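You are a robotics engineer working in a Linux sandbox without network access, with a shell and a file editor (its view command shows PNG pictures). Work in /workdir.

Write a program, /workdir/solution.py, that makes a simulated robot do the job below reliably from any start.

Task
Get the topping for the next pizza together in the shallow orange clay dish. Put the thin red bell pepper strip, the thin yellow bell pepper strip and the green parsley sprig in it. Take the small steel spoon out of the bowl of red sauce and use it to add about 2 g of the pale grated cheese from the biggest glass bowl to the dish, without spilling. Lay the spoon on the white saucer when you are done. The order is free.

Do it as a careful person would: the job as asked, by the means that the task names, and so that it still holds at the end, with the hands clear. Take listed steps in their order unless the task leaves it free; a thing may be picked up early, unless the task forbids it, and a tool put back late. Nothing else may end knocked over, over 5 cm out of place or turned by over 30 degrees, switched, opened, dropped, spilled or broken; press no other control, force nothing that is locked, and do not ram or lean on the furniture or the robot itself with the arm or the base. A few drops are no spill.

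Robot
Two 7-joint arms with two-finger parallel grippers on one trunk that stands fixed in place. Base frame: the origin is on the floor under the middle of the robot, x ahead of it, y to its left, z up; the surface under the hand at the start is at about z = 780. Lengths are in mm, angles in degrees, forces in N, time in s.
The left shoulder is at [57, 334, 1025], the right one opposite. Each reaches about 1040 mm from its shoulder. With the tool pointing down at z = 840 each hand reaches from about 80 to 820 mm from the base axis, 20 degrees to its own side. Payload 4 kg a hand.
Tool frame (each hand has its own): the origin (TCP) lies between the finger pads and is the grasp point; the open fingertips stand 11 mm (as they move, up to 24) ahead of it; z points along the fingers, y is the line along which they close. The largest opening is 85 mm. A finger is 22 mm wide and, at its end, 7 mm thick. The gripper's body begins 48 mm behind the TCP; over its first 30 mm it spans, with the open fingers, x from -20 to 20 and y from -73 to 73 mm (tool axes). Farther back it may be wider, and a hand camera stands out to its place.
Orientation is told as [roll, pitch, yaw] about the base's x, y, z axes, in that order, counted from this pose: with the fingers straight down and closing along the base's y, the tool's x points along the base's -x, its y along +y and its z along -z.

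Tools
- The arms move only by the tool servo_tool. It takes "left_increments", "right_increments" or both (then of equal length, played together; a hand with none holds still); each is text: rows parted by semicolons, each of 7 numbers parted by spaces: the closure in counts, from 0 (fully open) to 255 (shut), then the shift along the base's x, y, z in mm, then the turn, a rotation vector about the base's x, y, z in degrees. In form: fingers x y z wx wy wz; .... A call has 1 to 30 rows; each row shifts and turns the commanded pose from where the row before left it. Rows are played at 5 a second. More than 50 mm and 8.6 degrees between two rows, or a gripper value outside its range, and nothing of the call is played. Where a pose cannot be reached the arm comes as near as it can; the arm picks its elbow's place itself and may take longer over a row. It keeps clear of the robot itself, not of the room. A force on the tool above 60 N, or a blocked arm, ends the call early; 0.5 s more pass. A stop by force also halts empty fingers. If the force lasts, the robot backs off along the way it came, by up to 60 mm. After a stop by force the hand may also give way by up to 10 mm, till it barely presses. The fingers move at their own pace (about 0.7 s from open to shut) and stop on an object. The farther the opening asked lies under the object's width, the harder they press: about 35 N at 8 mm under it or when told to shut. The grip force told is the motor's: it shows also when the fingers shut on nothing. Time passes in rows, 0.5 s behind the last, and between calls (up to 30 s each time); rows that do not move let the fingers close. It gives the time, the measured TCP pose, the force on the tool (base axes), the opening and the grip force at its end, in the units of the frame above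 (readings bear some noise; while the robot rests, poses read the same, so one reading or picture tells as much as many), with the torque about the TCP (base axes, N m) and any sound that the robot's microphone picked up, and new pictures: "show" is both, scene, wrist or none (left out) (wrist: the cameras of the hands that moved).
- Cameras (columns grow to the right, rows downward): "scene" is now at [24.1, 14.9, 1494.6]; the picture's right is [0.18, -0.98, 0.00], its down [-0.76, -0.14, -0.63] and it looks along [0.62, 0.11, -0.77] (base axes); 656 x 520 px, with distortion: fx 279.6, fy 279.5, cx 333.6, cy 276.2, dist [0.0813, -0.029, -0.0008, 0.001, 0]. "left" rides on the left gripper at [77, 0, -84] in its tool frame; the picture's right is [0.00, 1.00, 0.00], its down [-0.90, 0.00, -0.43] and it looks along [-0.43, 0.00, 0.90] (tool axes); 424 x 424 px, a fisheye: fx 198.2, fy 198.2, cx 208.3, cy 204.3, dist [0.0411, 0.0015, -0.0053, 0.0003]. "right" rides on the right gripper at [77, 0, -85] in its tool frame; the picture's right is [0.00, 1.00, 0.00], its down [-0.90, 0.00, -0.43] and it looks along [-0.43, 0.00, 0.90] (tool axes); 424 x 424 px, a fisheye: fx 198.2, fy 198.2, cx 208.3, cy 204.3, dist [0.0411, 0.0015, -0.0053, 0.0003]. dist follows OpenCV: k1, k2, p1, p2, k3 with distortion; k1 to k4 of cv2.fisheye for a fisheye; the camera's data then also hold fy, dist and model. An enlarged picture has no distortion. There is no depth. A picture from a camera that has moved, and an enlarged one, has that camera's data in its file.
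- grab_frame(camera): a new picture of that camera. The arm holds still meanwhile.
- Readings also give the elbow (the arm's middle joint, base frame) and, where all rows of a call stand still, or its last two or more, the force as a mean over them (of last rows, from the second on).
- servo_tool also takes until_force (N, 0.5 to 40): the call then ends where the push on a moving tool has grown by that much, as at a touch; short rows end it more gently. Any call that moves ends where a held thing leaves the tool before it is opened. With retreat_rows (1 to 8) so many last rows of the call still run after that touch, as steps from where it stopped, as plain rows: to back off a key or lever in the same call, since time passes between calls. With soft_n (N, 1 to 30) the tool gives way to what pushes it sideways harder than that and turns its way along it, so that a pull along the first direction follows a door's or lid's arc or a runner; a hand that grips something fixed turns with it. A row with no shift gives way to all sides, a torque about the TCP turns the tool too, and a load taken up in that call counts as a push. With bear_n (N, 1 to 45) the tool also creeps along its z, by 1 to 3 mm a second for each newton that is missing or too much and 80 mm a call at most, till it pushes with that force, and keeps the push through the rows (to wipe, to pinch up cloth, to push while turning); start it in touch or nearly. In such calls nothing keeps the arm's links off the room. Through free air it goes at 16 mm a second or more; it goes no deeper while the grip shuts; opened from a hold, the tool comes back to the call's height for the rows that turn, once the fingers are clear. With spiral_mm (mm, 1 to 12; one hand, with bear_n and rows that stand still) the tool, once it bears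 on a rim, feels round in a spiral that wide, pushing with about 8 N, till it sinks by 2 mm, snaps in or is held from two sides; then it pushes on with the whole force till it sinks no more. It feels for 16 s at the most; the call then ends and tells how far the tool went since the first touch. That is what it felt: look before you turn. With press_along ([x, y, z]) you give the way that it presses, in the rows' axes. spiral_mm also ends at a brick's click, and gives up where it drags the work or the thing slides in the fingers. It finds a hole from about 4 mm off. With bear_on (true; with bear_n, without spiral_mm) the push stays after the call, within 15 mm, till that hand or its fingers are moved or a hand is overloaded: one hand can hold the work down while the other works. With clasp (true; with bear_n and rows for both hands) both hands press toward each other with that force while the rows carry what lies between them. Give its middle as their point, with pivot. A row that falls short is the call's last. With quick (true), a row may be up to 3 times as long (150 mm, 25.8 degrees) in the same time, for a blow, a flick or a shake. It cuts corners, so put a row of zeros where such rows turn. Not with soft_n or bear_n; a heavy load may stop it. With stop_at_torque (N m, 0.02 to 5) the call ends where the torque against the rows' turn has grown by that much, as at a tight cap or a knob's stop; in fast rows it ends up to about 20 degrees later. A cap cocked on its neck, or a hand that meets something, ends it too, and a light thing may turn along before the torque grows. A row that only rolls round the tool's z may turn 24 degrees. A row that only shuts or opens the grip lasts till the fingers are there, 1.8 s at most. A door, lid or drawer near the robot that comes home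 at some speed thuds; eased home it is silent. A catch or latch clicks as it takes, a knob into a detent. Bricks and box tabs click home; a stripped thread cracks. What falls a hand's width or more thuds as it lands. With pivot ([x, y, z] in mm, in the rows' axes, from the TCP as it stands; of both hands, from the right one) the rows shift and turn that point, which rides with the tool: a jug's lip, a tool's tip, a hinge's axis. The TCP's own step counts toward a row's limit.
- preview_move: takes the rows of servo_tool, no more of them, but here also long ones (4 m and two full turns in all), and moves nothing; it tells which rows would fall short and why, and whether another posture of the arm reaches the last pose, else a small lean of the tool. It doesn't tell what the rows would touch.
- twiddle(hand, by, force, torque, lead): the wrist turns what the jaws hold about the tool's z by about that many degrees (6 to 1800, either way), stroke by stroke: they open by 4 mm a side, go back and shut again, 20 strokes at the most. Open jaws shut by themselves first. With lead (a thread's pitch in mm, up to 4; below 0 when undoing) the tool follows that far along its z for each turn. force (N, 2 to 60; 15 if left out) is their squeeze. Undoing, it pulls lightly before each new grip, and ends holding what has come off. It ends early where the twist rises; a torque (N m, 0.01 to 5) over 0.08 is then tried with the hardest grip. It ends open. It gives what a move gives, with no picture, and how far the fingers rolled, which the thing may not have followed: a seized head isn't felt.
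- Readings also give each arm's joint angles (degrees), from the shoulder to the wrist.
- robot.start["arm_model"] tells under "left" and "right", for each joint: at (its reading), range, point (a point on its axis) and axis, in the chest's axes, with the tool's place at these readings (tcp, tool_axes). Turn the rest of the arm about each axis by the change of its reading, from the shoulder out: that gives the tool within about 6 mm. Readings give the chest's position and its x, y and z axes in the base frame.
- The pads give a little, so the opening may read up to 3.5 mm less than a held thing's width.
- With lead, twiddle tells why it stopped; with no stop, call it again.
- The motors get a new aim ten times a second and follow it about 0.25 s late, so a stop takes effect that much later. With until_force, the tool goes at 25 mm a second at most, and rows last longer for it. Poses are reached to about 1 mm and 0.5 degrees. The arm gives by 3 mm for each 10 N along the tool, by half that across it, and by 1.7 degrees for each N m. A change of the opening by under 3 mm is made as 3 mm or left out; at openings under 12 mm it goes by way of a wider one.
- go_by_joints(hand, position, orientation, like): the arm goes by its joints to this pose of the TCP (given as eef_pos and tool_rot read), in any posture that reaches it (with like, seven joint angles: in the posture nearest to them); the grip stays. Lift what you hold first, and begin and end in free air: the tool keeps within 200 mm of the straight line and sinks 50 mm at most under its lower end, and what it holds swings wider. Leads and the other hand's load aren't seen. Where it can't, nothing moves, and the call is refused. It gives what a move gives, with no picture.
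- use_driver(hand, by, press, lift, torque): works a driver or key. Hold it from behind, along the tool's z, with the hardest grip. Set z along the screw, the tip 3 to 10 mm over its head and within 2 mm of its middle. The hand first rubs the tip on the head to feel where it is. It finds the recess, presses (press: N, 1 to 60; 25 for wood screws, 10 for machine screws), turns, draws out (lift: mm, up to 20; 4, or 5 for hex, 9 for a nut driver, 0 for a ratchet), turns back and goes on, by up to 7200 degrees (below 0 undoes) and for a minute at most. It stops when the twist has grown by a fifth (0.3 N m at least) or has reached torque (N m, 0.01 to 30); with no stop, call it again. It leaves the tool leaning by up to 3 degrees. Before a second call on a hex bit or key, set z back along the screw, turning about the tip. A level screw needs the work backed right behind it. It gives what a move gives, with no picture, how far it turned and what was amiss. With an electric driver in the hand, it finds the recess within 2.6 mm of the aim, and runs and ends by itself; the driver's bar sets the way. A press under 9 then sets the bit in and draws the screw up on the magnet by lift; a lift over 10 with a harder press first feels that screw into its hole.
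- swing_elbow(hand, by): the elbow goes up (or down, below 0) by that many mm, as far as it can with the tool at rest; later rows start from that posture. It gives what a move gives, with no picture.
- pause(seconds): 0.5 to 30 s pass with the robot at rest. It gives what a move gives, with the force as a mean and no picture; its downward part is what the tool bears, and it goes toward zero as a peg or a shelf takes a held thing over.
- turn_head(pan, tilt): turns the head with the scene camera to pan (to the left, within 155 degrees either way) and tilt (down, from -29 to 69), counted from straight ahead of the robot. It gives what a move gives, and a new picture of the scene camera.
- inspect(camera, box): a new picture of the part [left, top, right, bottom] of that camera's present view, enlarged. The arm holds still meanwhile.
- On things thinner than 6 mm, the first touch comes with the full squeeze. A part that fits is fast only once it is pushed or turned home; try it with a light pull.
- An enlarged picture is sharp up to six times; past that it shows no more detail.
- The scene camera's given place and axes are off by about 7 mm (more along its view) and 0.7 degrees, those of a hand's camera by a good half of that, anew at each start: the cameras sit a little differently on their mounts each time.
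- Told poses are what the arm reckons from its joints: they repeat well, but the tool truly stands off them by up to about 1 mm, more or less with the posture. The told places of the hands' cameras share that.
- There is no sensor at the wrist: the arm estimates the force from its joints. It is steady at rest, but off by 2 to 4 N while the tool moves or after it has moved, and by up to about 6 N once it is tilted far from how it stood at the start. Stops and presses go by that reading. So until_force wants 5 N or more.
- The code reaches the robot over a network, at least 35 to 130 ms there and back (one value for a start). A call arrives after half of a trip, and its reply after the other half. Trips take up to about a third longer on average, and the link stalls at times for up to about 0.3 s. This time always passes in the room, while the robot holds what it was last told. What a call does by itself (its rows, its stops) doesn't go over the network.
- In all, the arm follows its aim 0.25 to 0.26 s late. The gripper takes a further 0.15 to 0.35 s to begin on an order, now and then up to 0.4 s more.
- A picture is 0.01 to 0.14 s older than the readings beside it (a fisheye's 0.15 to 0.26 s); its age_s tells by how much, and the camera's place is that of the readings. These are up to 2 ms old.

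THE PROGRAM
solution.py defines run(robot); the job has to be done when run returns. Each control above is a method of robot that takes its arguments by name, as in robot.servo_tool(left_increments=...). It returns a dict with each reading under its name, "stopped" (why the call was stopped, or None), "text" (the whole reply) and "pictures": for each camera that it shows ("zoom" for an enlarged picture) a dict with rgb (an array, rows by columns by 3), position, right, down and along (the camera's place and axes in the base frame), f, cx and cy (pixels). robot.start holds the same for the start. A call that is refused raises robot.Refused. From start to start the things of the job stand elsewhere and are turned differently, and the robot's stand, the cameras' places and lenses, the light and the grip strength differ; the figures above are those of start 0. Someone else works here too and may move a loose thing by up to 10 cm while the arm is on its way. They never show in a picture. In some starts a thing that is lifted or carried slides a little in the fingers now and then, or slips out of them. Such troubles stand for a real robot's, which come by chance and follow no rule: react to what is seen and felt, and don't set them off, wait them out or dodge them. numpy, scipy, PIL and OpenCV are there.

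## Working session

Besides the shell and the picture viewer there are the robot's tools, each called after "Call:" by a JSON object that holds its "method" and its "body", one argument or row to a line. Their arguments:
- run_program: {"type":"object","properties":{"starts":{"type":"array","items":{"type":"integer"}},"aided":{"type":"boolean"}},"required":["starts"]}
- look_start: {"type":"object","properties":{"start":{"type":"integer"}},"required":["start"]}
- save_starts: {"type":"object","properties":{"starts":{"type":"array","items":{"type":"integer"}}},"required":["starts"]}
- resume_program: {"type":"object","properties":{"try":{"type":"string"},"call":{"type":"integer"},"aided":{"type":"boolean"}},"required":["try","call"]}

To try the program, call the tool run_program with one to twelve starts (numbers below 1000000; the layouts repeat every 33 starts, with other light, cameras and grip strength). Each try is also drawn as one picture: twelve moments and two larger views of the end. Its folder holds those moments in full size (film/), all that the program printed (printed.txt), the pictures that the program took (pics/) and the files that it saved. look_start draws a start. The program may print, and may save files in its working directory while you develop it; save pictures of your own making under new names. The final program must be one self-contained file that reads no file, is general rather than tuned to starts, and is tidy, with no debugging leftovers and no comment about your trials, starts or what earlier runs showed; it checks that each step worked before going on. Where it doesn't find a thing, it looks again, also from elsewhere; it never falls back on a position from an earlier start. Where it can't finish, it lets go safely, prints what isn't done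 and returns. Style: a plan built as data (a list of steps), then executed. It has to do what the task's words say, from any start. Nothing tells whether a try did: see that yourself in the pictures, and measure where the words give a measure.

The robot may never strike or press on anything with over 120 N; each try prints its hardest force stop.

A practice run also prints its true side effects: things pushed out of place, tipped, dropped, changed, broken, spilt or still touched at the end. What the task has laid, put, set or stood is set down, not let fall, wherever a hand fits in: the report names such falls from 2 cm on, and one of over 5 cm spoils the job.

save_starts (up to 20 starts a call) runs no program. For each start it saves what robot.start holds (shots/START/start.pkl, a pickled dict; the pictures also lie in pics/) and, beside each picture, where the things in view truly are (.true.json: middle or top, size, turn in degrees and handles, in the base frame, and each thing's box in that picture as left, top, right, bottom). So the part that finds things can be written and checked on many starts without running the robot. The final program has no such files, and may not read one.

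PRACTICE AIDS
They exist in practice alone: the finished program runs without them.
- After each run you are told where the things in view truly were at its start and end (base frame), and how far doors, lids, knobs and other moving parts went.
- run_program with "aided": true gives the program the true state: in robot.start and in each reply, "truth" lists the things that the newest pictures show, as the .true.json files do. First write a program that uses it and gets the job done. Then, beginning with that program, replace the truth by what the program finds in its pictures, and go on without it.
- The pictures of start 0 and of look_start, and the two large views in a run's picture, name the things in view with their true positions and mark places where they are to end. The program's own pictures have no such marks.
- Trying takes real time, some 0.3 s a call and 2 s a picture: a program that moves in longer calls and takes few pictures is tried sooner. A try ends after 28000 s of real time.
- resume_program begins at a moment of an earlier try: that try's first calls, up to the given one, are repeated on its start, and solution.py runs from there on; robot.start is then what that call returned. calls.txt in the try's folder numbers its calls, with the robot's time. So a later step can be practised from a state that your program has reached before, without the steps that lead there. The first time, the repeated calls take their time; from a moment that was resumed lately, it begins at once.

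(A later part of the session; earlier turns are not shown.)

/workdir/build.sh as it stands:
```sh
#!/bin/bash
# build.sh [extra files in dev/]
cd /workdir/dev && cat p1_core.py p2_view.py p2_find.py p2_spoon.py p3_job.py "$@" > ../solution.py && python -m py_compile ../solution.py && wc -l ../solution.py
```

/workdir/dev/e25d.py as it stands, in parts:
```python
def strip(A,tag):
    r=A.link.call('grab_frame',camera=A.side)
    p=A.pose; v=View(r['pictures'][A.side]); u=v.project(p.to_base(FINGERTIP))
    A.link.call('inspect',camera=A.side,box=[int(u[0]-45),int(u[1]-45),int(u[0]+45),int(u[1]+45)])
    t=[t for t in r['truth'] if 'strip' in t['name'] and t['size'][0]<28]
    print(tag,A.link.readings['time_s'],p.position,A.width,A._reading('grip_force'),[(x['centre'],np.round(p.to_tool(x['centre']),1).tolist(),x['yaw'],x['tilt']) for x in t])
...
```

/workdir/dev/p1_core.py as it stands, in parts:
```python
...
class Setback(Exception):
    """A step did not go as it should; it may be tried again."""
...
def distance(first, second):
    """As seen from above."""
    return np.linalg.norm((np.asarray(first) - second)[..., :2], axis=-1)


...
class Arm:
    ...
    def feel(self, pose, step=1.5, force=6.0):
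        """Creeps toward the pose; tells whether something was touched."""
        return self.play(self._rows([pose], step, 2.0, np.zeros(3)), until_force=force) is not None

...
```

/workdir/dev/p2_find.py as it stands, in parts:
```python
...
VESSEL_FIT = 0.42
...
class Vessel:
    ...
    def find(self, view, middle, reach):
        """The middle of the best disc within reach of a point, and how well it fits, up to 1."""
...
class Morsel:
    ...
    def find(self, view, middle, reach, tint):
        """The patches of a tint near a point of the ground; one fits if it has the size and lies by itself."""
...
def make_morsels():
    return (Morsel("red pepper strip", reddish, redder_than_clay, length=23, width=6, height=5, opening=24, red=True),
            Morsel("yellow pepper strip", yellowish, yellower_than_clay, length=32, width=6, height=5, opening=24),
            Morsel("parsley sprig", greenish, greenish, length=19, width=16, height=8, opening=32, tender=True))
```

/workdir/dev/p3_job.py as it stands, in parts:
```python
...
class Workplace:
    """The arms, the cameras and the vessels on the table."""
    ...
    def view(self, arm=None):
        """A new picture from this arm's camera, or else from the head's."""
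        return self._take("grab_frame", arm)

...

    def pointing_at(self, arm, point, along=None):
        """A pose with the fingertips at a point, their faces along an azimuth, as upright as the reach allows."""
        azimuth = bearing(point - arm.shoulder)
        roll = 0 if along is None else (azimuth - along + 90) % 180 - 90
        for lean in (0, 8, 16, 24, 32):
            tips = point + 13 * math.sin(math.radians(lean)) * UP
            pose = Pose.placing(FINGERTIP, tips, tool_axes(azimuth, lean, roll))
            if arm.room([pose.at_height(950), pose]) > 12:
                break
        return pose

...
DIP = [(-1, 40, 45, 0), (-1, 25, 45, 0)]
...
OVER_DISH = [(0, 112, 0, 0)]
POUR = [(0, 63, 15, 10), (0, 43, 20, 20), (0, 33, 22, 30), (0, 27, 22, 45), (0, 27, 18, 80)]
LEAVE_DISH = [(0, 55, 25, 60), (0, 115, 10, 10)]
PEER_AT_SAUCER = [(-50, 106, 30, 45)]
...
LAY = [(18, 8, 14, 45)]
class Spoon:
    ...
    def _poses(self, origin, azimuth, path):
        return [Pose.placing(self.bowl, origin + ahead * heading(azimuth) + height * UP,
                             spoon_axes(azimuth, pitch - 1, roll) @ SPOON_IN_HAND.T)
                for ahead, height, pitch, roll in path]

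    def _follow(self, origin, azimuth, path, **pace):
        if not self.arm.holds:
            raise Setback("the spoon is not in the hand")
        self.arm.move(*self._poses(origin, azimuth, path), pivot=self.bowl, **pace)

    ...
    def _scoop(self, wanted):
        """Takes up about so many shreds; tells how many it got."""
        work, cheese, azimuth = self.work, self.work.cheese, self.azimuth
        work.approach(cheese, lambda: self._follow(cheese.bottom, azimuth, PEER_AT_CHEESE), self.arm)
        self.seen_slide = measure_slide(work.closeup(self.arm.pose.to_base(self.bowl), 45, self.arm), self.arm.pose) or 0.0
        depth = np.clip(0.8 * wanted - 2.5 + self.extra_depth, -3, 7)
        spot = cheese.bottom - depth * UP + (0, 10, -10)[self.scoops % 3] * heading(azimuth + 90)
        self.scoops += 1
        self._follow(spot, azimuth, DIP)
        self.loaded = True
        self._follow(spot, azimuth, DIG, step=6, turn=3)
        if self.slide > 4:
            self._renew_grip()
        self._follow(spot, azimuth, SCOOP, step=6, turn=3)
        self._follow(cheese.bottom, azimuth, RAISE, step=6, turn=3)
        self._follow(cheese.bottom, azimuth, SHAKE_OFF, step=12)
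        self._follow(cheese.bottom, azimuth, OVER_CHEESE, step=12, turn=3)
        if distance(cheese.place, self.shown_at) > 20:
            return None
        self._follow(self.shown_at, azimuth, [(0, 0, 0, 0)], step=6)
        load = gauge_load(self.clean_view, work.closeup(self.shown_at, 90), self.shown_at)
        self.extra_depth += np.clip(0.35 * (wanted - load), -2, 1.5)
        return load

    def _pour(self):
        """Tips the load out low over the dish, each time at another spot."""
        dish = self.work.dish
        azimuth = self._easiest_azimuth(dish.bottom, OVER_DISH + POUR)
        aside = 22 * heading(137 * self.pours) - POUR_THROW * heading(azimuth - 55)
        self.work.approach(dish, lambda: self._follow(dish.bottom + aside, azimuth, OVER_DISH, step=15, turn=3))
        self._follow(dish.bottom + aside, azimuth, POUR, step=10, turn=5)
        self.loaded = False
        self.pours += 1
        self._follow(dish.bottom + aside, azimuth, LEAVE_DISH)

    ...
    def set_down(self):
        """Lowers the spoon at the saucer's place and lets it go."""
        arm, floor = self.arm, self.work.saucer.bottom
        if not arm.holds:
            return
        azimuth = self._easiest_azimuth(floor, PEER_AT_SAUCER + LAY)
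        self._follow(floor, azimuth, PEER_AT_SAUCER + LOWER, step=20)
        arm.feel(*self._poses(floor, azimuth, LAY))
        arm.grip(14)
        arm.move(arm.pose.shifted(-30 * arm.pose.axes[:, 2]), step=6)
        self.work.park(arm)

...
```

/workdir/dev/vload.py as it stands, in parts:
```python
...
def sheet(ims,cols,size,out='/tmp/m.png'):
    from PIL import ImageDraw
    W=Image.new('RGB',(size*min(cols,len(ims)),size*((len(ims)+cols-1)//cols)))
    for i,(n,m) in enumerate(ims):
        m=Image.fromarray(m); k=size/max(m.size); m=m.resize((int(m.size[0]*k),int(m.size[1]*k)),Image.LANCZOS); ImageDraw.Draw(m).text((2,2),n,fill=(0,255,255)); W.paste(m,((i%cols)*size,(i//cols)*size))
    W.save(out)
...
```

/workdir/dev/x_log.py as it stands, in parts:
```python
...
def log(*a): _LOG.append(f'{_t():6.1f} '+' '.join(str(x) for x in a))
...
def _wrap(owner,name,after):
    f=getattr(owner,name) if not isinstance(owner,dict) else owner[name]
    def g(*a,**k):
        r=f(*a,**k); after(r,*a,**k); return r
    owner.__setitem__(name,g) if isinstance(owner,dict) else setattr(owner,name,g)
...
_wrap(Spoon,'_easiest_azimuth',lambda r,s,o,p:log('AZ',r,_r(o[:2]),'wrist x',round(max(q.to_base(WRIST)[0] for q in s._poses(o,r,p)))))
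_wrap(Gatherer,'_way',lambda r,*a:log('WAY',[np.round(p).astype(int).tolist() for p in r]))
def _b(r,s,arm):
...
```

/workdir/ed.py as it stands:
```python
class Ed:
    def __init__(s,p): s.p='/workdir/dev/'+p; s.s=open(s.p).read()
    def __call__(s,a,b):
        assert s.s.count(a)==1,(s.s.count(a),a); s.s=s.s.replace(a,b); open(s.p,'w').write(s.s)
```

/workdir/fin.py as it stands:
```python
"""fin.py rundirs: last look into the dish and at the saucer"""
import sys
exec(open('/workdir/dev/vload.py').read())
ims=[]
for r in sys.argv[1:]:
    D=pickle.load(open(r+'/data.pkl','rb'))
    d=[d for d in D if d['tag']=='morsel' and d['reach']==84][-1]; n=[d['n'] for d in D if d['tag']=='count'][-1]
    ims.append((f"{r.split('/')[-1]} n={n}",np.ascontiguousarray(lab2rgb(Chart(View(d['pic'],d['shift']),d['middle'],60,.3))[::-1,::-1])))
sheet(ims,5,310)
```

View /tmp/m.png

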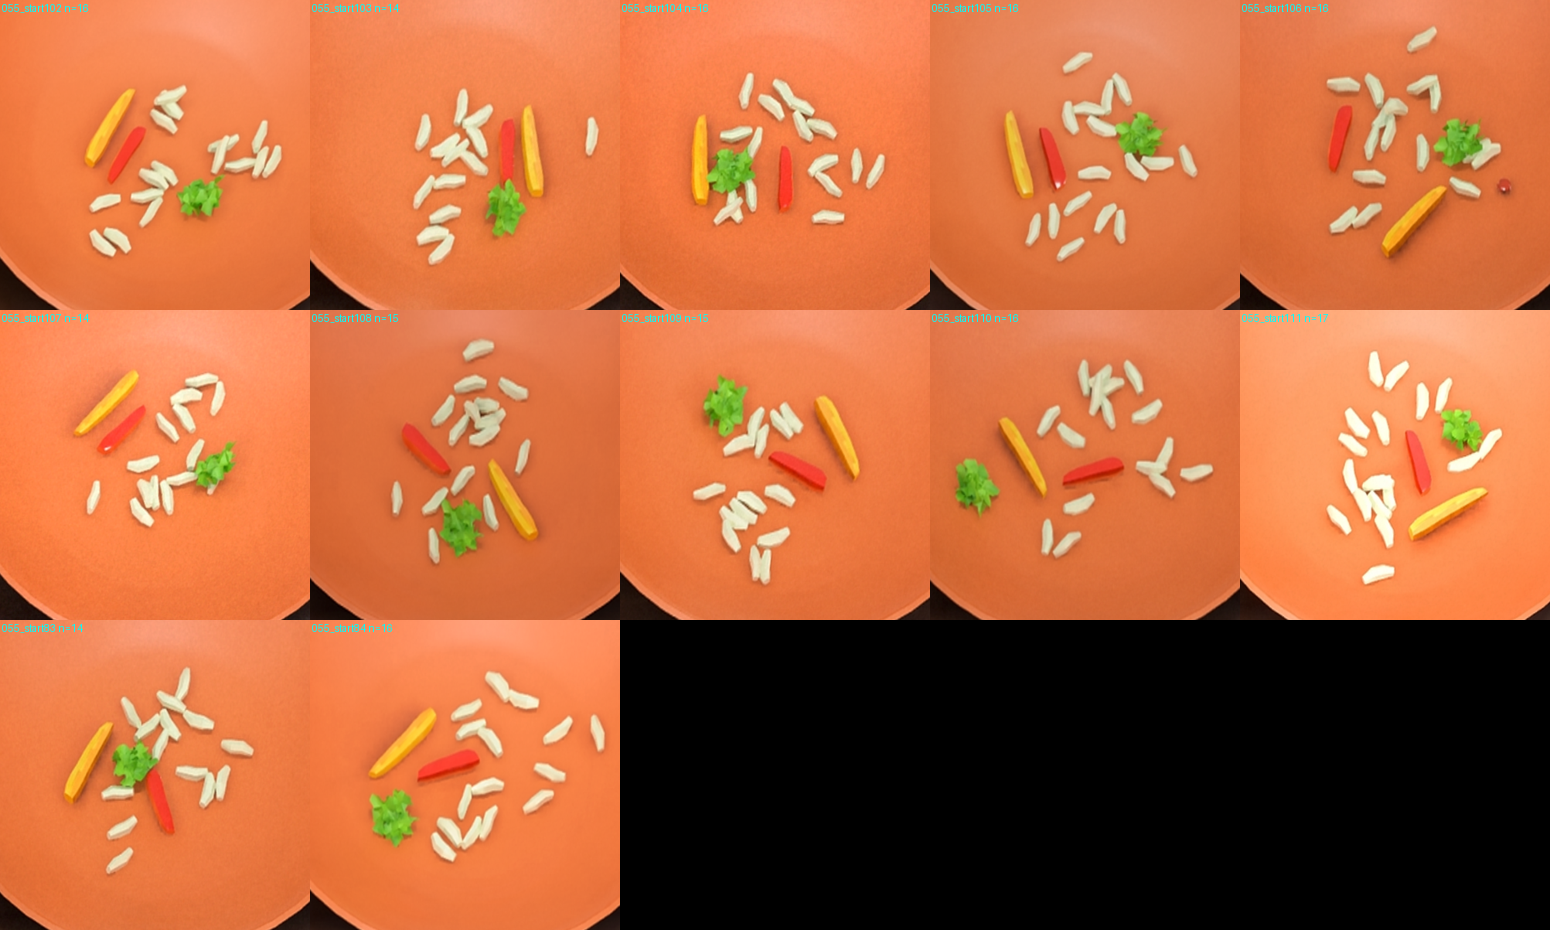

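```bash
cd /workdir && grep -E " V clay|==|SETBACK|CAM" runs/055_start102/log.txt | head -24 | cut -c1-120; grep -h " AZ " runs/055_*/log.txt | awk '{print $3,$NF}' | sort -n | uniq -c | awk '{printf "%s:%s(%s) ",$2,$3,$1}'
```

```text
   0.0 == find the vessels
  17.9 V clay dish head 0.98 err None at [527.0, -131.0]
  17.9 == calibrate the right hand's camera
  22.0 V clay dish hand 0.91 err None at [540.0, -138.0]
  23.2 CAM [-0.0, 1.1, 0.5]
  24.9 V clay dish hand 0.82 err None at [520.0, -207.0]
  26.4 V clay dish hand 0.89 err None at [519.0, -208.0]
  32.7 V clay dish head 0.98 err None at [505.0, -200.0]
  33.9 V clay dish head 0.98 err None at [519.0, -208.0]
  33.9 == calibrate the left hand's camera
  39.6 V clay dish hand 0.84 err None at [520.0, -211.0]
  40.9 CAM [-1.1, 1.2, -1.6]
  42.8 V clay dish hand 0.85 err None at [518.0, -211.0]
  50.0 V clay dish head 0.97 err None at [519.0, -208.0]
  51.3 V clay dish head 0.98 err None at [518.0, -211.0]
  51.3 == take the spoon out of the sauce
  66.7 SETBACK the left arm was stopped in row 5 (left hand): the held thing left the tool; the commanded pose is now th
  75.0 V clay dish head 0.98 err None at [518.0, -211.0]
  91.5 == add about 2 g of cheese to the dish
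  95.2 V clay dish head 0.97 err None at [518.0, -211.0]
 116.2 V clay dish head 0.97 err None at [518.0, -212.0]
 127.4 V clay dish head 0.98 err None at [518.0, -211.0]
 148.9 V clay dish head 0.88 err None at [518.0, -211.0]
 159.8 V clay dish head 0.97 err None at [518.0, -211.0]
-65:410(1) -65:411(1) -65:510(4) -65:511(1) -65:531(2) -65:533(1) -65:542(1) -65:543(1) -65:554(1) -65:555(2) -65:561(1) -65:564(1) -65:565(2) -65:577(4) -65:584(1) -65:609(1) -65:615(1) -60:575(1) -60:597(1) -60:598(10) -60:604(1) -55:331(1) -55:338(1) -55:446(1) -55:453(1) -55:595(1) -55:605(1) -55:606(3) -55:610(1) -55:616(4) -55:617(2) -55:618(1) -50:456(1) -50:492(1) -50:502(1) -50:584(1) -50:589(3) -50:599(1) -45:367(1) -45:372(1) -45:440(1) -45:450(1) -40:398(1) -40:403(1) -40:414(1) -40:428(1) -40:433(1) -40:440(1) -40:441(1) -40:462(2) -40:556(1) -40:617(1) -35:392(1) -25:362(1) -25:368(1) 
```

```bash
cd /workdir && python - <<'E'
import glob,re,numpy as np
n=0
for r in sorted(glob.glob('runs/0[2-9]*/log.txt')):
    if r[5:8] in('049',): continue
    last={}; n+=1; step=''
    for l in open(r):
        m=re.match(r'\s*([\d.]+) V (.*) (head|hand) ([\d.]+) err .* at (\[.*\])',l)
        if ' == ' in l: step=l.split('== ')[1].strip()
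        if m and float(m[4])>.5:
            p=np.array(eval(m[5]))
            if m[2] in last and np.linalg.norm(p-last[m[2]][0])>32: print(r[5:-8],m[2],last[m[2]][1],'->',m[1],m[3],last[m[2]][0],p,step)
            last[m[2]]=(p,m[1])
        m=re.match(r'\s*([\d.]+) M (.*) (head|hand) \[\(([\d.]+), (\[.*?\])',l)
        if 'SETBACK' in l or ' grip ' in l:
            for k in list(last):
                if 'strip' in k or 'sprig' in k: del last[k]
        if m and float(m[4])>.8:
            p=np.array(eval(m[5]))
            if m[2] in last and m[3]=='hand' and np.linalg.norm(p-last[m[2]][0])>20: print(r[5:-8],m[2],last[m[2]][1],'->',m[1],m[3],last[m[2]][0],p,step)
            last[m[2]]=(p,m[1])
print(n)
E
```

```text
027_start12 clay dish 11.2 -> 15.6 hand [ 562. -159.] [ 536. -139.] calibrate the right hand's camera
042_start12 clay dish 11.1 -> 15.4 hand [ 562. -158.] [ 536. -139.] calibrate the right hand's camera
050_start67 clay dish 45.3 -> 78.5 head [590. -89.] [506. -89.] put the red pepper strip in the dish
052_start83 clay dish 16.8 -> 19.9 hand [593. -43.] [647.  24.] calibrate the right hand's camera
055_start102 clay dish 22.0 -> 24.9 hand [ 540. -138.] [ 520. -207.] calibrate the right hand's camera
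78
```

```bash
cd /workdir && awk '$1>=30 && $1<=82' runs/050_start67/log.txt | grep -v -E '\[\]$| V (saucer|cheese|sauce)' | cut -c1-150; awk '$2>=17 && $2<=27' runs/055_start102/calls.txt; awk '$2>=15 && $2<=22' runs/052_start83/calls.txt; python - <<'E'
exec(open('/workdir/dev/vload.py').read())
ims=[]
for r,fs in (('055_start102',sorted(glob.glob('runs/055_start102/pics/*.png'))[5:10]),):
    for f in fs: ims.append((f.split('/')[-1],np.array(Image.open(f).convert('RGB'))))
sheet(ims,5,260)
E
```

```text
  33.7 V clay dish hand 0.85 err [-3.0, 2.0] at [587.0, -88.0]
  34.8 CAM [3.8, -0.8, -3.3]
  36.5 V clay dish hand 0.92 err [0.0, 1.0] at [590.0, -89.0]
  42.8 V clay dish head 0.97 err [-1.0, 1.0] at [589.0, -89.0]
  43.9 V clay dish head 0.97 err [0.0, 1.0] at [590.0, -89.0]
  43.9 == put the red pepper strip in the dish
  45.3 V clay dish head 0.97 err [0.0, 1.0] at [590.0, -89.0]
  45.3 V clay dish head 0.97 err [0.0, 1.0] at [590.0, -89.0]
  45.3 SPOT [0.0, 0.0] abs [590.0, -89.0] 0 5.0
  45.3 M red pepper strip head [(0.99, [601.8, -200.2], 152, [-0.2, 1.8]), (0.75, [523.4, 44.1], 155, [-78.6, 246.1])]
  45.3 M red pepper strip head [(0.99, [601.7, -200.1], 152, [-0.3, 1.9])]
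  45.3 G right az 122 room 56 clear 9
  50.5 M red pepper strip hand [(0.98, [603.7, -203.5], 151, [1.7, -1.5])]
  50.5 G right az 136 room 57 clear 8
  52.0 MOVED clay dish [590.0, -90.0, 793.0] [548.0, -90.0, 793.0]
  52.0 MOVED clay dish [548.0, -90.0, 793.0] [532.0, -90.0, 793.0]
  52.0 M red pepper strip hand [(0.98, [603.5, -203.2], 150, [1.5, -1.2])]
  52.0 CLEAR 7.4
  53.1 MOVED clay dish [532.0, -90.0, 793.0] [504.0, -89.0, 793.0]
  57.7 stopped: stopped in row 11 (right hand): the force on the tool changed by as much as was asked; the commanded pose now lies on the row's line, 
  62.7 grip right 3.5 -> 5.5 32.7 z 804.2
  62.7 WAY [[604, -202, 823], [600, -170, 823], [590, -89, 823]]
  62.7 WAY [[604, -202, 823], [600, -190, 823], [602, -181, 823]]
  71.2 grip right 15.5 -> 15.9 0.2 z 847.5
  72.0 SETBACK drop
  78.5 V clay dish head 0.97 err [2.0, 0.0] at [506.0, -89.0]
  79.8 V clay dish head 0.97 err [2.0, 0.0] at [506.0, -89.0]
  79.8 V clay dish head 0.97 err [2.0, 0.0] at [506.0, -89.0]
  79.8 SPOT [0.0, 0.0] abs [506.0, -89.0] 0 5.0
  79.8 M red pepper strip head [(0.95, [619.3, -199.7], -148, [0.3, 2.3]), (0.73, [523.5, 44.2], 155, [-95.5, 246.2])]
  79.8 M red pepper strip head [(0.95, [618.9, -199.9], -148, [-0.1, 2.1])]
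  79.8 G right az 32 room 55 clear 27
5 17.9 s turn_head
6 18.1 s grab_frame
7 22.0 s servo_tool
8 22.1 s grab_frame
9 23.2 s servo_tool
10 23.3 s grab_frame
11 23.4 s inspect
12 24.9 s servo_tool
13 25.0 s grab_frame
14 26.4 s servo_tool
15 26.5 s grab_frame
7 16.8 s servo_tool
8 16.9 s grab_frame
9 18.0 s servo_tool
10 18.1 s grab_frame
11 18.2 s inspect
12 19.9 s servo_tool
13 19.9 s grab_frame
14 21.6 s servo_tool
15 21.7 s grab_frame
```

View /tmp/m.png

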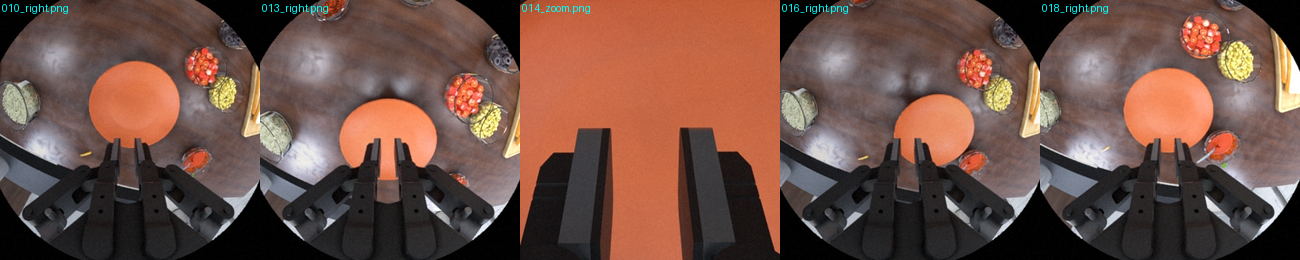

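```bash
cd /workdir && python - <<'E'
from ed import Ed
e=Ed('p2_find.py')
e('length=32, width=6, height=5, opening=24)','length=32, width=6, height=5, opening=27)')
e=Ed('p3_job.py')
e('''    def pointing_at(self''','''    def has_moved(self, vessel):
        """Whether the head plainly sees a vessel elsewhere, though a hand may hide a part of it."""
        place, fit = vessel.find(self.view(), vessel.place, 130)
        return fit > VESSEL_FIT and distance(place, vessel.place) > 22

    def pointing_at(self''')
e('''POUR = [(0, 63, 15, 10), (0, 43, 20, 20), (0, 33, 22, 30), (0, 27, 22, 45), (0, 27, 18, 80)]
''','''SINK = [(0, 63, 15, 10), (0, 43, 20, 20)]
POUR = [(0, 33, 22, 30), (0, 27, 22, 45), (0, 27, 18, 80)]
''')
e('''        self._follow(spot, azimuth, DIP)
''','''        self._follow(spot, azimuth, DIP)
        if work.has_moved(cheese):
            return None
''')
e('''        """Takes up about so many shreds; tells how many it got."""''','''        """Takes up about so many shreds; tells how many it got, or None if the bowl was moved meanwhile."""''')
e('OVER_DISH + POUR)','OVER_DISH + SINK + POUR)')
e('''        self._follow(dish.bottom + aside, azimuth, POUR, step=10, turn=5)
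''','''        self._follow(dish.bottom + aside, azimuth, SINK, step=10, turn=5)
        if self.work.has_moved(dish):
            self._follow(dish.bottom + aside, azimuth, OVER_DISH, step=10, turn=5)
            return
        self._follow(dish.bottom + aside, azimuth, POUR, step=10, turn=5)
''')
e('''        arm.feel(*self._poses(floor, azimuth, LAY))
''','''        arm.feel(*self._poses(floor, azimuth, LAY))
        if self.work.has_moved(self.work.saucer):
            raise Setback("the saucer was moved")
''')
e=Ed('x_log.py')
e("_wrap(Gatherer,'_way'","""_hm=Workplace.has_moved
def _has(s,v):
    r=_hm(s,v); p=_LOG[-1]; log('LATE',v.name,r,p.split(' head ')[1].split()[0],round(float(distance(np.array(eval(p.split(' at ')[1])),v.place[:2])),1)); return r
Workplace.has_moved=_has
_wrap(Gatherer,'_way'""")
E
./build.sh x_log.py
```

```text
1254 ../solution.py
```

Call:
{"method": "run_program", "body": {
  "starts": [112,113,114,115,116,117,118,132,133,135,141,143]
}}

```text
start 112: the program ran to its end; ended at 255 s after 204 calls; force stops 0; side effects: none; picture: runs/056_start112/film.png
truly, at the start (base frame, mm): bell pepper strip middle [524.0, 216.0, 782.0], turned -12.0 degrees; clay dish middle [590.0, -140.0, 793.0], turned -90.0 degrees; bell pepper strip middle [384.0, -130.0, 782.0], turned 83.0 degrees; parsley sprig middle [455.0, -315.0, 784.0], turned 36.0 degrees; small spoon middle [518.0, -324.0, 806.0], turned 126.0 degrees; grated cheese bowl middle [534.0, 35.0, 807.0], turned -165.0 degrees; saucer top [493.0, 382.0, 784.0], turned 64.0 degrees; pizza sauce bowl middle [530.0, -340.0, 799.0], turned 90.0 degrees; saucer middle [493.0, 382.0, 788.0], turned 64.0 degrees
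truly, at the end (base frame, mm): bell pepper strip middle [604.0, -121.0, 787.0], turned 167.0 degrees; clay dish middle [590.0, -140.0, 793.0], turned -90.0 degrees; bell pepper strip middle [591.0, -158.0, 787.0], turned -179.0 degrees; parsley sprig middle [566.0, -153.0, 788.0], turned 40.0 degrees; small spoon middle [483.0, 390.0, 790.0], turned 150.0 degrees; grated cheese bowl middle [534.0, 35.0, 807.0], turned -165.0 degrees; saucer top [493.0, 382.0, 784.0], turned 64.0 degrees; saucer middle [493.0, 382.0, 788.0], turned 64.0 degrees; pizza sauce bowl middle [530.0, -340.0, 799.0], turned 90.0 degrees; bread slice middle [776.0, -476.0, 813.0]; sweetcorn bowl middle [705.0, -306.0, 799.0], turned -90.0 degrees
The topping is in the dish and the spoon on the saucer.
time 254.6 counts [0, 6, 14] loads [6, 9]

start 113: the program ran to its end; ended at 343 s after 246 calls; force stops 0; side effects: none; picture: runs/056_start113/film.png
truly, at the start (base frame, mm): bell pepper strip middle [335.0, -212.0, 782.0], turned -165.0 degrees; clay dish middle [540.0, -140.0, 793.0], turned -90.0 degrees; bell pepper strip middle [336.0, -281.0, 782.0], turned -55.0 degrees; parsley sprig middle [401.0, -358.0, 784.0], turned 156.0 degrees; small spoon middle [468.0, -324.0, 806.0], turned 126.0 degrees; grated cheese bowl middle [569.0, 111.0, 807.0], turned 53.0 degrees; saucer top [471.0, 350.0, 784.0], turned 168.0 degrees; pizza sauce bowl middle [480.0, -340.0, 799.0], turned 90.0 degrees; saucer middle [471.0, 350.0, 788.0], turned 168.0 degrees; chilli flake bowl middle [723.0, 18.0, 795.0], turned -90.0 degrees; sweetcorn bowl middle [655.0, -306.0, 799.0], turned -90.0 degrees; diced tomato bowl middle [671.0, -228.0, 799.0], turned -90.0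 degrees; oregano bowl middle [785.0, -23.0, 795.0], turned -90.0 degrees
truly, at the end (base frame, mm): bell pepper strip middle [542.0, -120.0, 787.0], turned -3.0 degrees; clay dish middle [540.0, -140.0, 793.0], turned -90.0 degrees; bell pepper strip middle [539.0, -145.0, 787.0], turned -89.0 degrees; parsley sprig middle [526.0, -168.0, 788.0], turned 65.0 degrees; small spoon middle [459.0, 357.0, 790.0], turned 144.0 degrees; grated cheese bowl middle [569.0, 111.0, 807.0], turned 53.0 degrees; saucer top [471.0, 350.0, 784.0], turned 168.0 degrees; pizza sauce bowl middle [480.0, -341.0, 799.0], turned 89.0 degrees; saucer middle [471.0, 350.0, 788.0], turned 168.0 degrees; bread slice middle [726.0, -476.0, 813.0]; sweetcorn bowl middle [655.0, -306.0, 799.0], turned -90.0 degrees; bread slice middle [744.0, -458.0, 800.0]; serving board middle [764.0, -444.0, 788.0], turned -61.0 degrees; pan support middle [803.0, 366.0, 883.0], turned -90.0 degrees
The topping is in the dish and the spoon on the saucer.
time 342.5 counts [0, 4, 10, 10, 14] loads [4, 6, 10, 5]

start 114: the program ran to its end; ended at 291 s after 223 calls; force stops 0; side effects: none; picture: runs/056_start114/film.png
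truly, at the start (base frame, mm): bell pepper strip middle [313.0, -7.0, 782.0], turned 171.0 degrees; clay dish middle [565.0, -72.0, 793.0], turned -73.0 degrees; bell pepper strip middle [430.0, 6.0, 782.0], turned -152.0 degrees; parsley sprig middle [367.0, -334.0, 784.0], turned 128.0 degrees; small spoon middle [468.0, -324.0, 806.0], turned 126.0 degrees; grated cheese bowl middle [463.0, 151.0, 807.0], turned 107.0 degrees; saucer top [413.0, 329.0, 784.0], turned 127.0 degrees; pizza sauce bowl middle [480.0, -340.0, 799.0], turned 90.0 degrees; sweetcorn bowl middle [655.0, -306.0, 799.0], turned -90.0 degrees; diced tomato bowl middle [671.0, -228.0, 799.0], turned -90.0 degrees; saucer middle [413.0, 329.0, 788.0], turned 127.0 degrees; olive bowl middle [778.0, -255.0, 803.0], turned -90.0 degrees; bread slice middle [726.0, -476.0, 813.0]; bread slice middle [744.0, -458.0, 800.0]; serving board middle [764.0, -444.0, 788.0], turned -61.0 degrees; chilli flake bowl middle [723.0, 18.0, 795.0], turned -90.0 degrees
truly, at the end (base frame, mm): bell pepper strip middle [581.0, -55.0, 787.0], turned 29.0 degrees; clay dish middle [565.0, -72.0, 793.0], turned -73.0 degrees; bell pepper strip middle [559.0, -86.0, 787.0], turned -31.0 degrees; parsley sprig middle [537.0, -83.0, 788.0], turned 24.0 degrees; small spoon middle [403.0, 337.0, 790.0], turned 134.0 degrees; grated cheese bowl middle [463.0, 151.0, 807.0], turned 107.0 degrees; saucer top [413.0, 329.0, 784.0], turned 127.0 degrees; pizza sauce bowl middle [480.0, -340.0, 799.0], turned 90.0 degrees; saucer middle [413.0, 329.0, 788.0], turned 127.0 degrees; bread slice middle [726.0, -476.0, 813.0]; sweetcorn bowl middle [655.0, -306.0, 799.0], turned -90.0 degrees; bread slice middle [744.0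, -458.0, 800.0]; serving board middle [764.0, -444.0, 788.0], turned -61.0 degrees; pan support middle [803.0, 366.0, 883.0], turned -90.0 degrees
The topping is in the dish and the spoon on the saucer.
time 290.8 counts [0, 6, 6, 15] loads [6, 13, 10]

start 115: the program ran to its end; ended at 368 s after 266 calls; force stops 0; side effects: none; picture: runs/056_start115/film.png
truly, at the start (base frame, mm): clay dish middle [640.0, -90.0, 793.0], turned -90.0 degrees; parsley sprig middle [425.0, -125.0, 784.0], turned -60.0 degrees; small spoon middle [568.0, -274.0, 806.0], turned 126.0 degrees; grated cheese bowl middle [652.0, 172.0, 807.0], turned -107.0 degrees; saucer top [543.0, 355.0, 784.0], turned 67.0 degrees; pizza sauce bowl middle [580.0, -290.0, 799.0], turned 90.0 degrees; saucer middle [543.0, 355.0, 788.0], turned 67.0 degrees
truly, at the end (base frame, mm): bell pepper strip middle [655.0, -75.0, 787.0], turned -45.0 degrees; clay dish middle [640.0, -90.0, 793.0], turned -90.0 degrees; bell pepper strip middle [645.0, -78.0, 787.0], turned -45.0 degrees; parsley sprig middle [619.0, -107.0, 788.0], turned -155.0 degrees; small spoon middle [529.0, 361.0, 791.0], turned 147.0 degrees; grated cheese bowl middle [652.0, 172.0, 807.0], turned -107.0 degrees; saucer top [543.0, 355.0, 784.0], turned 67.0 degrees; saucer middle [543.0, 355.0, 788.0], turned 67.0 degrees; pizza sauce bowl middle [580.0, -290.0, 799.0], turned 90.0 degrees
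The topping is in the dish and the spoon on the saucer.
time 367.2 counts [0, 6, 12, 12, 12, 16] loads [7, 6, 7, 8, 5]

start 116: the program ran to its end; ended at 295 s after 228 calls; force stops 0; side effects: none; picture: runs/056_start116/film.png
truly, at the start (base frame, mm): bell pepper strip middle [435.0, -1.0, 782.0], turned -16.0 degrees; clay dish middle [590.0, -40.0, 793.0], turned -90.0 degrees; small spoon middle [518.0, -224.0, 806.0], turned 126.0 degrees; grated cheese bowl middle [593.0, 189.0, 807.0], turned -19.0 degrees; saucer top [560.0, 354.0, 784.0], turned 95.0 degrees; pizza sauce bowl middle [530.0, -240.0, 799.0], turned 90.0 degrees; saucer middle [560.0, 354.0, 788.0], turned 95.0 degrees; sweetcorn bowl middle [705.0, -206.0, 799.0], turned -90.0 degrees; diced tomato bowl middle [721.0, -128.0, 799.0], turned -90.0 degrees
truly, at the end (base frame, mm): bell pepper strip middle [602.0, -28.0, 787.0], turned 133.0 degrees; clay dish middle [590.0, -40.0, 793.0], turned -90.0 degrees; bell pepper strip middle [592.0, -34.0, 787.0], turned 136.0 degrees; parsley sprig middle [583.0, -13.0, 788.0], turned 115.0 degrees; small spoon middle [545.0, 360.0, 791.0], turned 151.0 degrees; grated cheese bowl middle [593.0, 189.0, 807.0], turned -19.0 degrees; saucer top [560.0, 354.0, 784.0], turned 95.0 degrees; saucer middle [560.0, 354.0, 788.0], turned 95.0 degrees; pizza sauce bowl middle [530.0, -240.0, 799.0], turned 90.0 degrees
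The topping is in the dish and the spoon on the saucer.
time 294.9 counts [0, 4, 6, 17] loads [5, 2, 11]

start 117: the program ran to its end; ended at 286 s after 227 calls; force stops 0; side effects: none; picture: runs/056_start117/film.png
truly, at the start (base frame, mm): bell pepper strip middle [373.0, 222.0, 782.0], turned -170.0 degrees; clay dish middle [590.0, -90.0, 793.0], turned -90.0 degrees; bell pepper strip middle [485.0, -191.0, 782.0], turned 68.0 degrees; parsley sprig middle [618.0, -257.0, 784.0], turned -38.0 degrees; small spoon middle [518.0, -274.0, 806.0], turned 126.0 degrees; grated cheese bowl middle [526.0, 85.0, 807.0], turned 4.0 degrees; saucer top [589.0, 356.0, 784.0], turned 82.0 degrees; pizza sauce bowl middle [530.0, -290.0, 799.0], turned 90.0 degrees; saucer middle [589.0, 356.0, 788.0], turned 82.0 degrees; sweetcorn bowl middle [705.0, -256.0, 799.0], turned -90.0 degrees; diced tomato bowl middle [721.0, -178.0, 799.0], turned -90.0 degrees; chilli flake bowl middle [773.0, 68.0, 795.0], turned -90.0 degrees; olive bowl middle [828.0, -205.0, 803.0], turned -90.0 degrees; bread slice middle [776.0, -426.0, 813.0]; bread slice middle [794.0, -408.0, 800.0]; serving board middle [814.0, -394.0, 788.0], turned -61.0 degrees
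truly, at the end (base frame, mm): bell pepper strip middle [601.0, -67.0, 787.0], turned -30.0 degrees; clay dish middle [590.0, -90.0, 793.0], turned -90.0 degrees; bell pepper strip middle [583.0, -79.0, 787.0], turned 76.0 degrees; parsley sprig middle [604.0, -113.0, 788.0], turned -57.0 degrees; small spoon middle [575.0, 361.0, 790.0], turned 157.0 degrees; grated cheese bowl middle [526.0, 85.0, 807.0], turned 4.0 degrees; saucer top [589.0, 356.0, 784.0], turned 82.0 degrees; saucer middle [589.0, 356.0, 788.0], turned 82.0 degrees; pizza sauce bowl middle [531.0, -291.0, 799.0], turned 89.0 degrees; bread slice middle [776.0, -426.0, 813.0]
The topping is in the dish and the spoon on the saucer.
time 286.3 counts [0, 4, 7, 15] loads [5, 8, 8]

start 118: the program ran to its end; ended at 295 s after 221 calls; force stops 0; side effects: none; picture: runs/056_start118/film.png
truly, at the start (base frame, mm): bell pepper strip middle [388.0, -58.0, 782.0], turned -102.0 degrees; clay dish middle [590.0, -90.0, 793.0], turned -90.0 degrees; bell pepper strip middle [403.0, 36.0, 782.0], turned -154.0 degrees; parsley sprig middle [398.0, -382.0, 784.0], turned 1.0 degrees; small spoon middle [518.0, -274.0, 806.0], turned 126.0 degrees; grated cheese bowl middle [616.0, 153.0, 807.0], turned -98.0 degrees; saucer top [475.0, 416.0, 784.0], turned -133.0 degrees; pizza sauce bowl middle [530.0, -290.0, 799.0], turned 90.0 degrees; sweetcorn bowl middle [705.0, -256.0, 799.0], turned -90.0 degrees; diced tomato bowl middle [721.0, -178.0, 799.0], turned -90.0 degrees; saucer middle [475.0, 416.0, 788.0], turned -133.0 degrees; bread slice middle [776.0, -426.0, 813.0]; chilli flake bowl middle [773.0, 68.0, 795.0], turned -90.0 degrees; bread slice middle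 [794.0, -408.0, 800.0]; olive bowl middle [828.0, -205.0, 803.0], turned -90.0 degrees; serving board middle [814.0, -394.0, 788.0], turned -61.0 degrees
truly, at the end (base frame, mm): bell pepper strip middle [598.0, -76.0, 787.0], turned -31.0 degrees; clay dish middle [590.0, -90.0, 793.0], turned -90.0 degrees; bell pepper strip middle [589.0, -93.0, 787.0], turned 45.0 degrees; parsley sprig middle [570.0, -118.0, 788.0], turned 36.0 degrees; small spoon middle [460.0, 421.0, 791.0], turned 153.0 degrees; grated cheese bowl middle [616.0, 153.0, 807.0], turned -98.0 degrees; saucer top [475.0, 416.0, 784.0], turned -133.0 degrees; saucer middle [475.0, 416.0, 788.0], turned -133.0 degrees; pizza sauce bowl middle [530.0, -290.0, 799.0], turned 90.0 degrees; bread slice middle [776.0, -426.0, 813.0]
The topping is in the dish and the spoon on the saucer.
time 295.0 counts [0, 6, 11, 17] loads [6, 5, 6]

start 132: the program ran to its end; ended at 323 s after 248 calls; force stops 0; side effects: none; picture: runs/056_start132/film.png
truly, at the start (base frame, mm): bell pepper strip middle [384.0, 206.0, 782.0], turned -28.0 degrees; clay dish middle [590.0, -140.0, 793.0], turned -90.0 degrees; bell pepper strip middle [486.0, -59.0, 782.0], turned 100.0 degrees; parsley sprig middle [398.0, -5.0, 784.0], turned -61.0 degrees; small spoon middle [518.0, -324.0, 806.0], turned 126.0 degrees; grated cheese bowl middle [511.0, 73.0, 807.0], turned -55.0 degrees; saucer top [506.0, 334.0, 784.0], turned 150.0 degrees; pizza sauce bowl middle [530.0, -340.0, 799.0], turned 90.0 degrees; saucer middle [506.0, 334.0, 788.0], turned 150.0 degrees; diced tomato bowl middle [721.0, -228.0, 799.0], turned -90.0 degrees; sweetcorn bowl middle [705.0, -306.0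, 799.0], turned -90.0 degrees
truly, at the end (base frame, mm): bell pepper strip middle [591.0, -116.0, 787.0], turned -135.0 degrees; clay dish middle [590.0, -140.0, 793.0], turned -90.0 degrees; bell pepper strip middle [587.0, -149.0, 787.0], turned -45.0 degrees; parsley sprig middle [567.0, -147.0, 788.0], turned 167.0 degrees; small spoon middle [492.0, 342.0, 791.0], turned 145.0 degrees; grated cheese bowl middle [511.0, 73.0, 807.0], turned -55.0 degrees; saucer top [506.0, 334.0, 784.0], turned 150.0 degrees; pizza sauce bowl middle [530.0, -340.0, 799.0], turned 90.0 degrees; saucer middle [506.0, 334.0, 788.0], turned 150.0 degrees; bread slice middle [776.0, -476.0, 813.0]; sweetcorn bowl middle [705.0, -306.0, 799.0], turned -90.0 degrees
The topping is in the dish and the spoon on the saucer.
time 323.3 counts [0, 4, 8, 13, 15] loads [6, 5, 5, 2]

start 133: the program ran to its end; ended at 258 s after 204 calls; force stops 0; side effects: none; picture: runs/056_start133/film.png
truly, at the start (base frame, mm): bell pepper strip middle [427.0, 167.0, 782.0], turned -55.0 degrees; clay dish middle [590.0, -90.0, 793.0], turned -90.0 degrees; parsley sprig middle [375.0, -378.0, 784.0], turned 85.0 degrees; small spoon middle [518.0, -274.0, 806.0], turned 126.0 degrees; grated cheese bowl middle [543.0, 85.0, 807.0], turned 29.0 degrees; saucer top [593.0, 351.0, 784.0], turned -158.0 degrees; pizza sauce bowl middle [530.0, -290.0, 799.0], turned 90.0 degrees; sweetcorn bowl middle [705.0, -256.0, 799.0], turned -90.0 degrees; diced tomato bowl middle [721.0, -178.0, 799.0], turned -90.0 degrees; bread slice middle [776.0, -426.0, 813.0]; saucer middle [593.0, 351.0, 788.0], turned -158.0 degrees; bread slice middle [794.0, -408.0, 800.0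]; serving board middle [814.0, -394.0, 788.0], turned -61.0 degrees; olive bowl middle [828.0, -205.0, 803.0], turned -90.0 degrees; chilli flake bowl middle [773.0, 68.0, 795.0], turned -90.0 degrees
truly, at the end (base frame, mm): bell pepper strip middle [580.0, -107.0, 787.0], turned 164.0 degrees; clay dish middle [590.0, -90.0, 793.0], turned -90.0 degrees; bell pepper strip middle [592.0, -78.0, 787.0], turned 30.0 degrees; parsley sprig middle [591.0, -61.0, 788.0], turned 107.0 degrees; small spoon middle [582.0, 357.0, 790.0], turned 152.0 degrees; grated cheese bowl middle [543.0, 85.0, 807.0], turned 29.0 degrees; saucer top [593.0, 351.0, 784.0], turned -158.0 degrees; saucer middle [593.0, 351.0, 788.0], turned -158.0 degrees; pizza sauce bowl middle [530.0, -290.0, 799.0], turned 90.0 degrees; bread slice middle [776.0, -426.0, 813.0]
The topping is in the dish and the spoon on the saucer.
time 257.5 counts [0, 8, 14] loads [10, 7]

start 135: the program ran to its end; ended at 304 s after 224 calls; force stops 0; side effects: none; picture: runs/056_start135/film.png
truly, at the start (base frame, mm): bell pepper strip middle [384.0, -79.0, 782.0], turned -46.0 degrees; clay dish middle [540.0, -140.0, 793.0], turned -90.0 degrees; bell pepper strip middle [390.0, -300.0, 782.0], turned -91.0 degrees; parsley sprig middle [409.0, -398.0, 784.0], turned 177.0 degrees; small spoon middle [468.0, -324.0, 806.0], turned 126.0 degrees; grated cheese bowl middle [462.0, 107.0, 807.0], turned -136.0 degrees; saucer top [502.0, 292.0, 784.0], turned -155.0 degrees; pizza sauce bowl middle [480.0, -340.0, 799.0], turned 90.0 degrees; sweetcorn bowl middle [655.0, -306.0, 799.0], turned -90.0 degrees; bread slice middle [726.0, -476.0, 813.0]; diced tomato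 bowl middle [671.0, -228.0, 799.0], turned -90.0 degrees; bread slice middle [744.0, -458.0, 800.0]; serving board middle [764.0, -444.0, 788.0], turned -61.0 degrees; saucer middle [502.0, 292.0, 788.0], turned -155.0 degrees; olive bowl middle [778.0, -255.0, 803.0], turned -90.0 degrees
truly, at the end (base frame, mm): bell pepper strip middle [549.0, -123.0, 787.0], turned 164.0 degrees; clay dish middle [540.0, -140.0, 793.0], turned -90.0 degrees; bell pepper strip middle [542.0, -141.0, 787.0], turned -105.0 degrees; parsley sprig middle [551.0, -107.0, 788.0], turned -163.0 degrees; small spoon middle [492.0, 300.0, 790.0], turned 142.0 degrees; grated cheese bowl middle [462.0, 107.0, 807.0], turned -136.0 degrees; saucer top [502.0, 292.0, 784.0], turned -155.0 degrees; pizza sauce bowl middle [480.0, -340.0, 799.0], turned 90.0 degrees; saucer middle [502.0, 292.0, 788.0], turned -155.0 degrees; bread slice middle [726.0, -476.0, 813.0]; sweetcorn bowl middle [655.0, -306.0, 799.0], turned -90.0 degrees; bread slice middle [744.0, -458.0, 800.0]; serving board middle [764.0, -444.0, 788.0], turned -61.0 degrees; pan support middle [803.0, 366.0, 883.0], turned -90.0 degrees
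The topping is in the dish and the spoon on the saucer.
time 303.7 counts [0, 4, 11, 14] loads [5, 8, 5]

start 141: the program ran to its end; ended at 340 s after 251 calls; force stops 0; side effects: none; picture: runs/056_start141/film.png
truly, at the start (base frame, mm): bell pepper strip middle [416.0, 318.0, 782.0], turned 21.0 degrees; clay dish middle [640.0, -40.0, 793.0], turned -90.0 degrees; parsley sprig middle [632.0, 78.0, 784.0], turned 128.0 degrees; small spoon middle [568.0, -224.0, 806.0], turned 126.0 degrees; grated cheese bowl middle [607.0, 231.0, 807.0], turned -141.0 degrees; saucer top [543.0, 392.0, 784.0], turned 3.0 degrees; saucer middle [543.0, 392.0, 788.0], turned 3.0 degrees; pizza sauce bowl middle [580.0, -240.0, 799.0], turned 90.0 degrees
truly, at the end (base frame, mm): bell pepper strip middle [643.0, -20.0, 787.0], turned 179.0 degrees; clay dish middle [640.0, -40.0, 793.0], turned -90.0 degrees; bell pepper strip middle [638.0, -46.0, 787.0], turned -179.0 degrees; parsley sprig middle [665.0, -69.0, 788.0], turned 36.0 degrees; small spoon middle [526.0, 399.0, 791.0], turned 158.0 degrees; grated cheese bowl middle [607.0, 231.0, 807.0], turned -141.0 degrees; saucer top [543.0, 392.0, 784.0], turned 3.0 degrees; saucer middle [543.0, 392.0, 788.0], turned 3.0 degrees; pizza sauce bowl middle [581.0, -241.0, 799.0], turned 90.0 degrees
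The topping is in the dish and the spoon on the saucer.
time 340.0 counts [0, 4, 8, 13, 14] loads [5, 5, 7, 2]

start 143: the program ran to its end; ended at 274 s after 204 calls; force stops 0; side effects: none; picture: runs/056_start143/film.png
truly, at the start (base frame, mm): bell pepper strip middle [460.0, 29.0, 782.0], turned -139.0 degrees; clay dish middle [590.0, -40.0, 793.0], turned -90.0 degrees; bell pepper strip middle [386.0, -37.0, 782.0], turned 123.0 degrees; parsley sprig middle [574.0, 102.0, 784.0], turned -30.0 degrees; small spoon middle [518.0, -224.0, 806.0], turned 126.0 degrees; grated cheese bowl middle [480.0, 265.0, 807.0], turned 93.0 degrees; saucer top [563.0, 469.0, 784.0], turned 113.0 degrees; pizza sauce bowl middle [530.0, -240.0, 799.0], turned 90.0 degrees; sweetcorn bowl middle [705.0, -206.0, 799.0], turned -90.0 degrees; diced tomato bowl middle [721.0, -128.0, 799.0], turned -90.0 degrees; olive bowl middle [828.0, -155.0, 803.0], turned -90.0 degrees; bread slice middle [776.0, -376.0, 813.0]; bread slice middle [794.0, -358.0, 800.0]; serving board middle [814.0, -344.0, 788.0], turned -61.0 degrees; pizza seasoning bowl middle [830.0, 15.0, 795.0], turned -90.0 degrees; chilli flake bowl middle [773.0, 118.0, 795.0], turned -90.0 degrees
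truly, at the end (base frame, mm): bell pepper strip middle [594.0, -19.0, 787.0], turned 29.0 degrees; clay dish middle [590.0, -40.0, 793.0], turned -90.0 degrees; bell pepper strip middle [587.0, -49.0, 787.0], turned 60.0 degrees; parsley sprig middle [565.0, -50.0, 788.0], turned -168.0 degrees; small spoon middle [551.0, 471.0, 790.0], turned 170.0 degrees; grated cheese bowl middle [480.0, 265.0, 807.0], turned 93.0 degrees; saucer top [563.0, 469.0, 784.0], turned 113.0 degrees; saucer middle [563.0, 469.0, 788.0], turned 113.0 degrees; pizza sauce bowl middle [530.0, -240.0, 799.0], turned 90.0 degrees
The topping is in the dish and the spoon on the saucer.
time 273.3 counts [0, 11, 14] loads [14, 6]
```

```bash
cd /workdir; python - <<'E'
import glob,numpy as np
R={}
for r in glob.glob('runs/056_*/log.txt'):
    for l in open(r):
        if ' LATE ' in l:
            w=l.split(); R.setdefault(w[2],[]).append((float(w[-2]),float(w[-1])))
for k,v in R.items():
    v=np.array(v); print(k,len(v),'fit',np.percentile(v[:,0],[0,10,50,100]),'off',np.percentile(v[:,1],[0,50,90,100]))
E
python fin.py runs/056*
```

```text
cheese 38 fit [0.58  0.627 0.72  0.82 ] off [ 2.    6.05  9.3  10.8 ]
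clay 34 fit [0.74  0.813 0.89  0.94 ] off [0.  1.  1.4 2.2]
saucer 12 fit [0.74  0.75  0.815 0.86 ] off [ 2.8   5.85  9.64 10.4 ]
```

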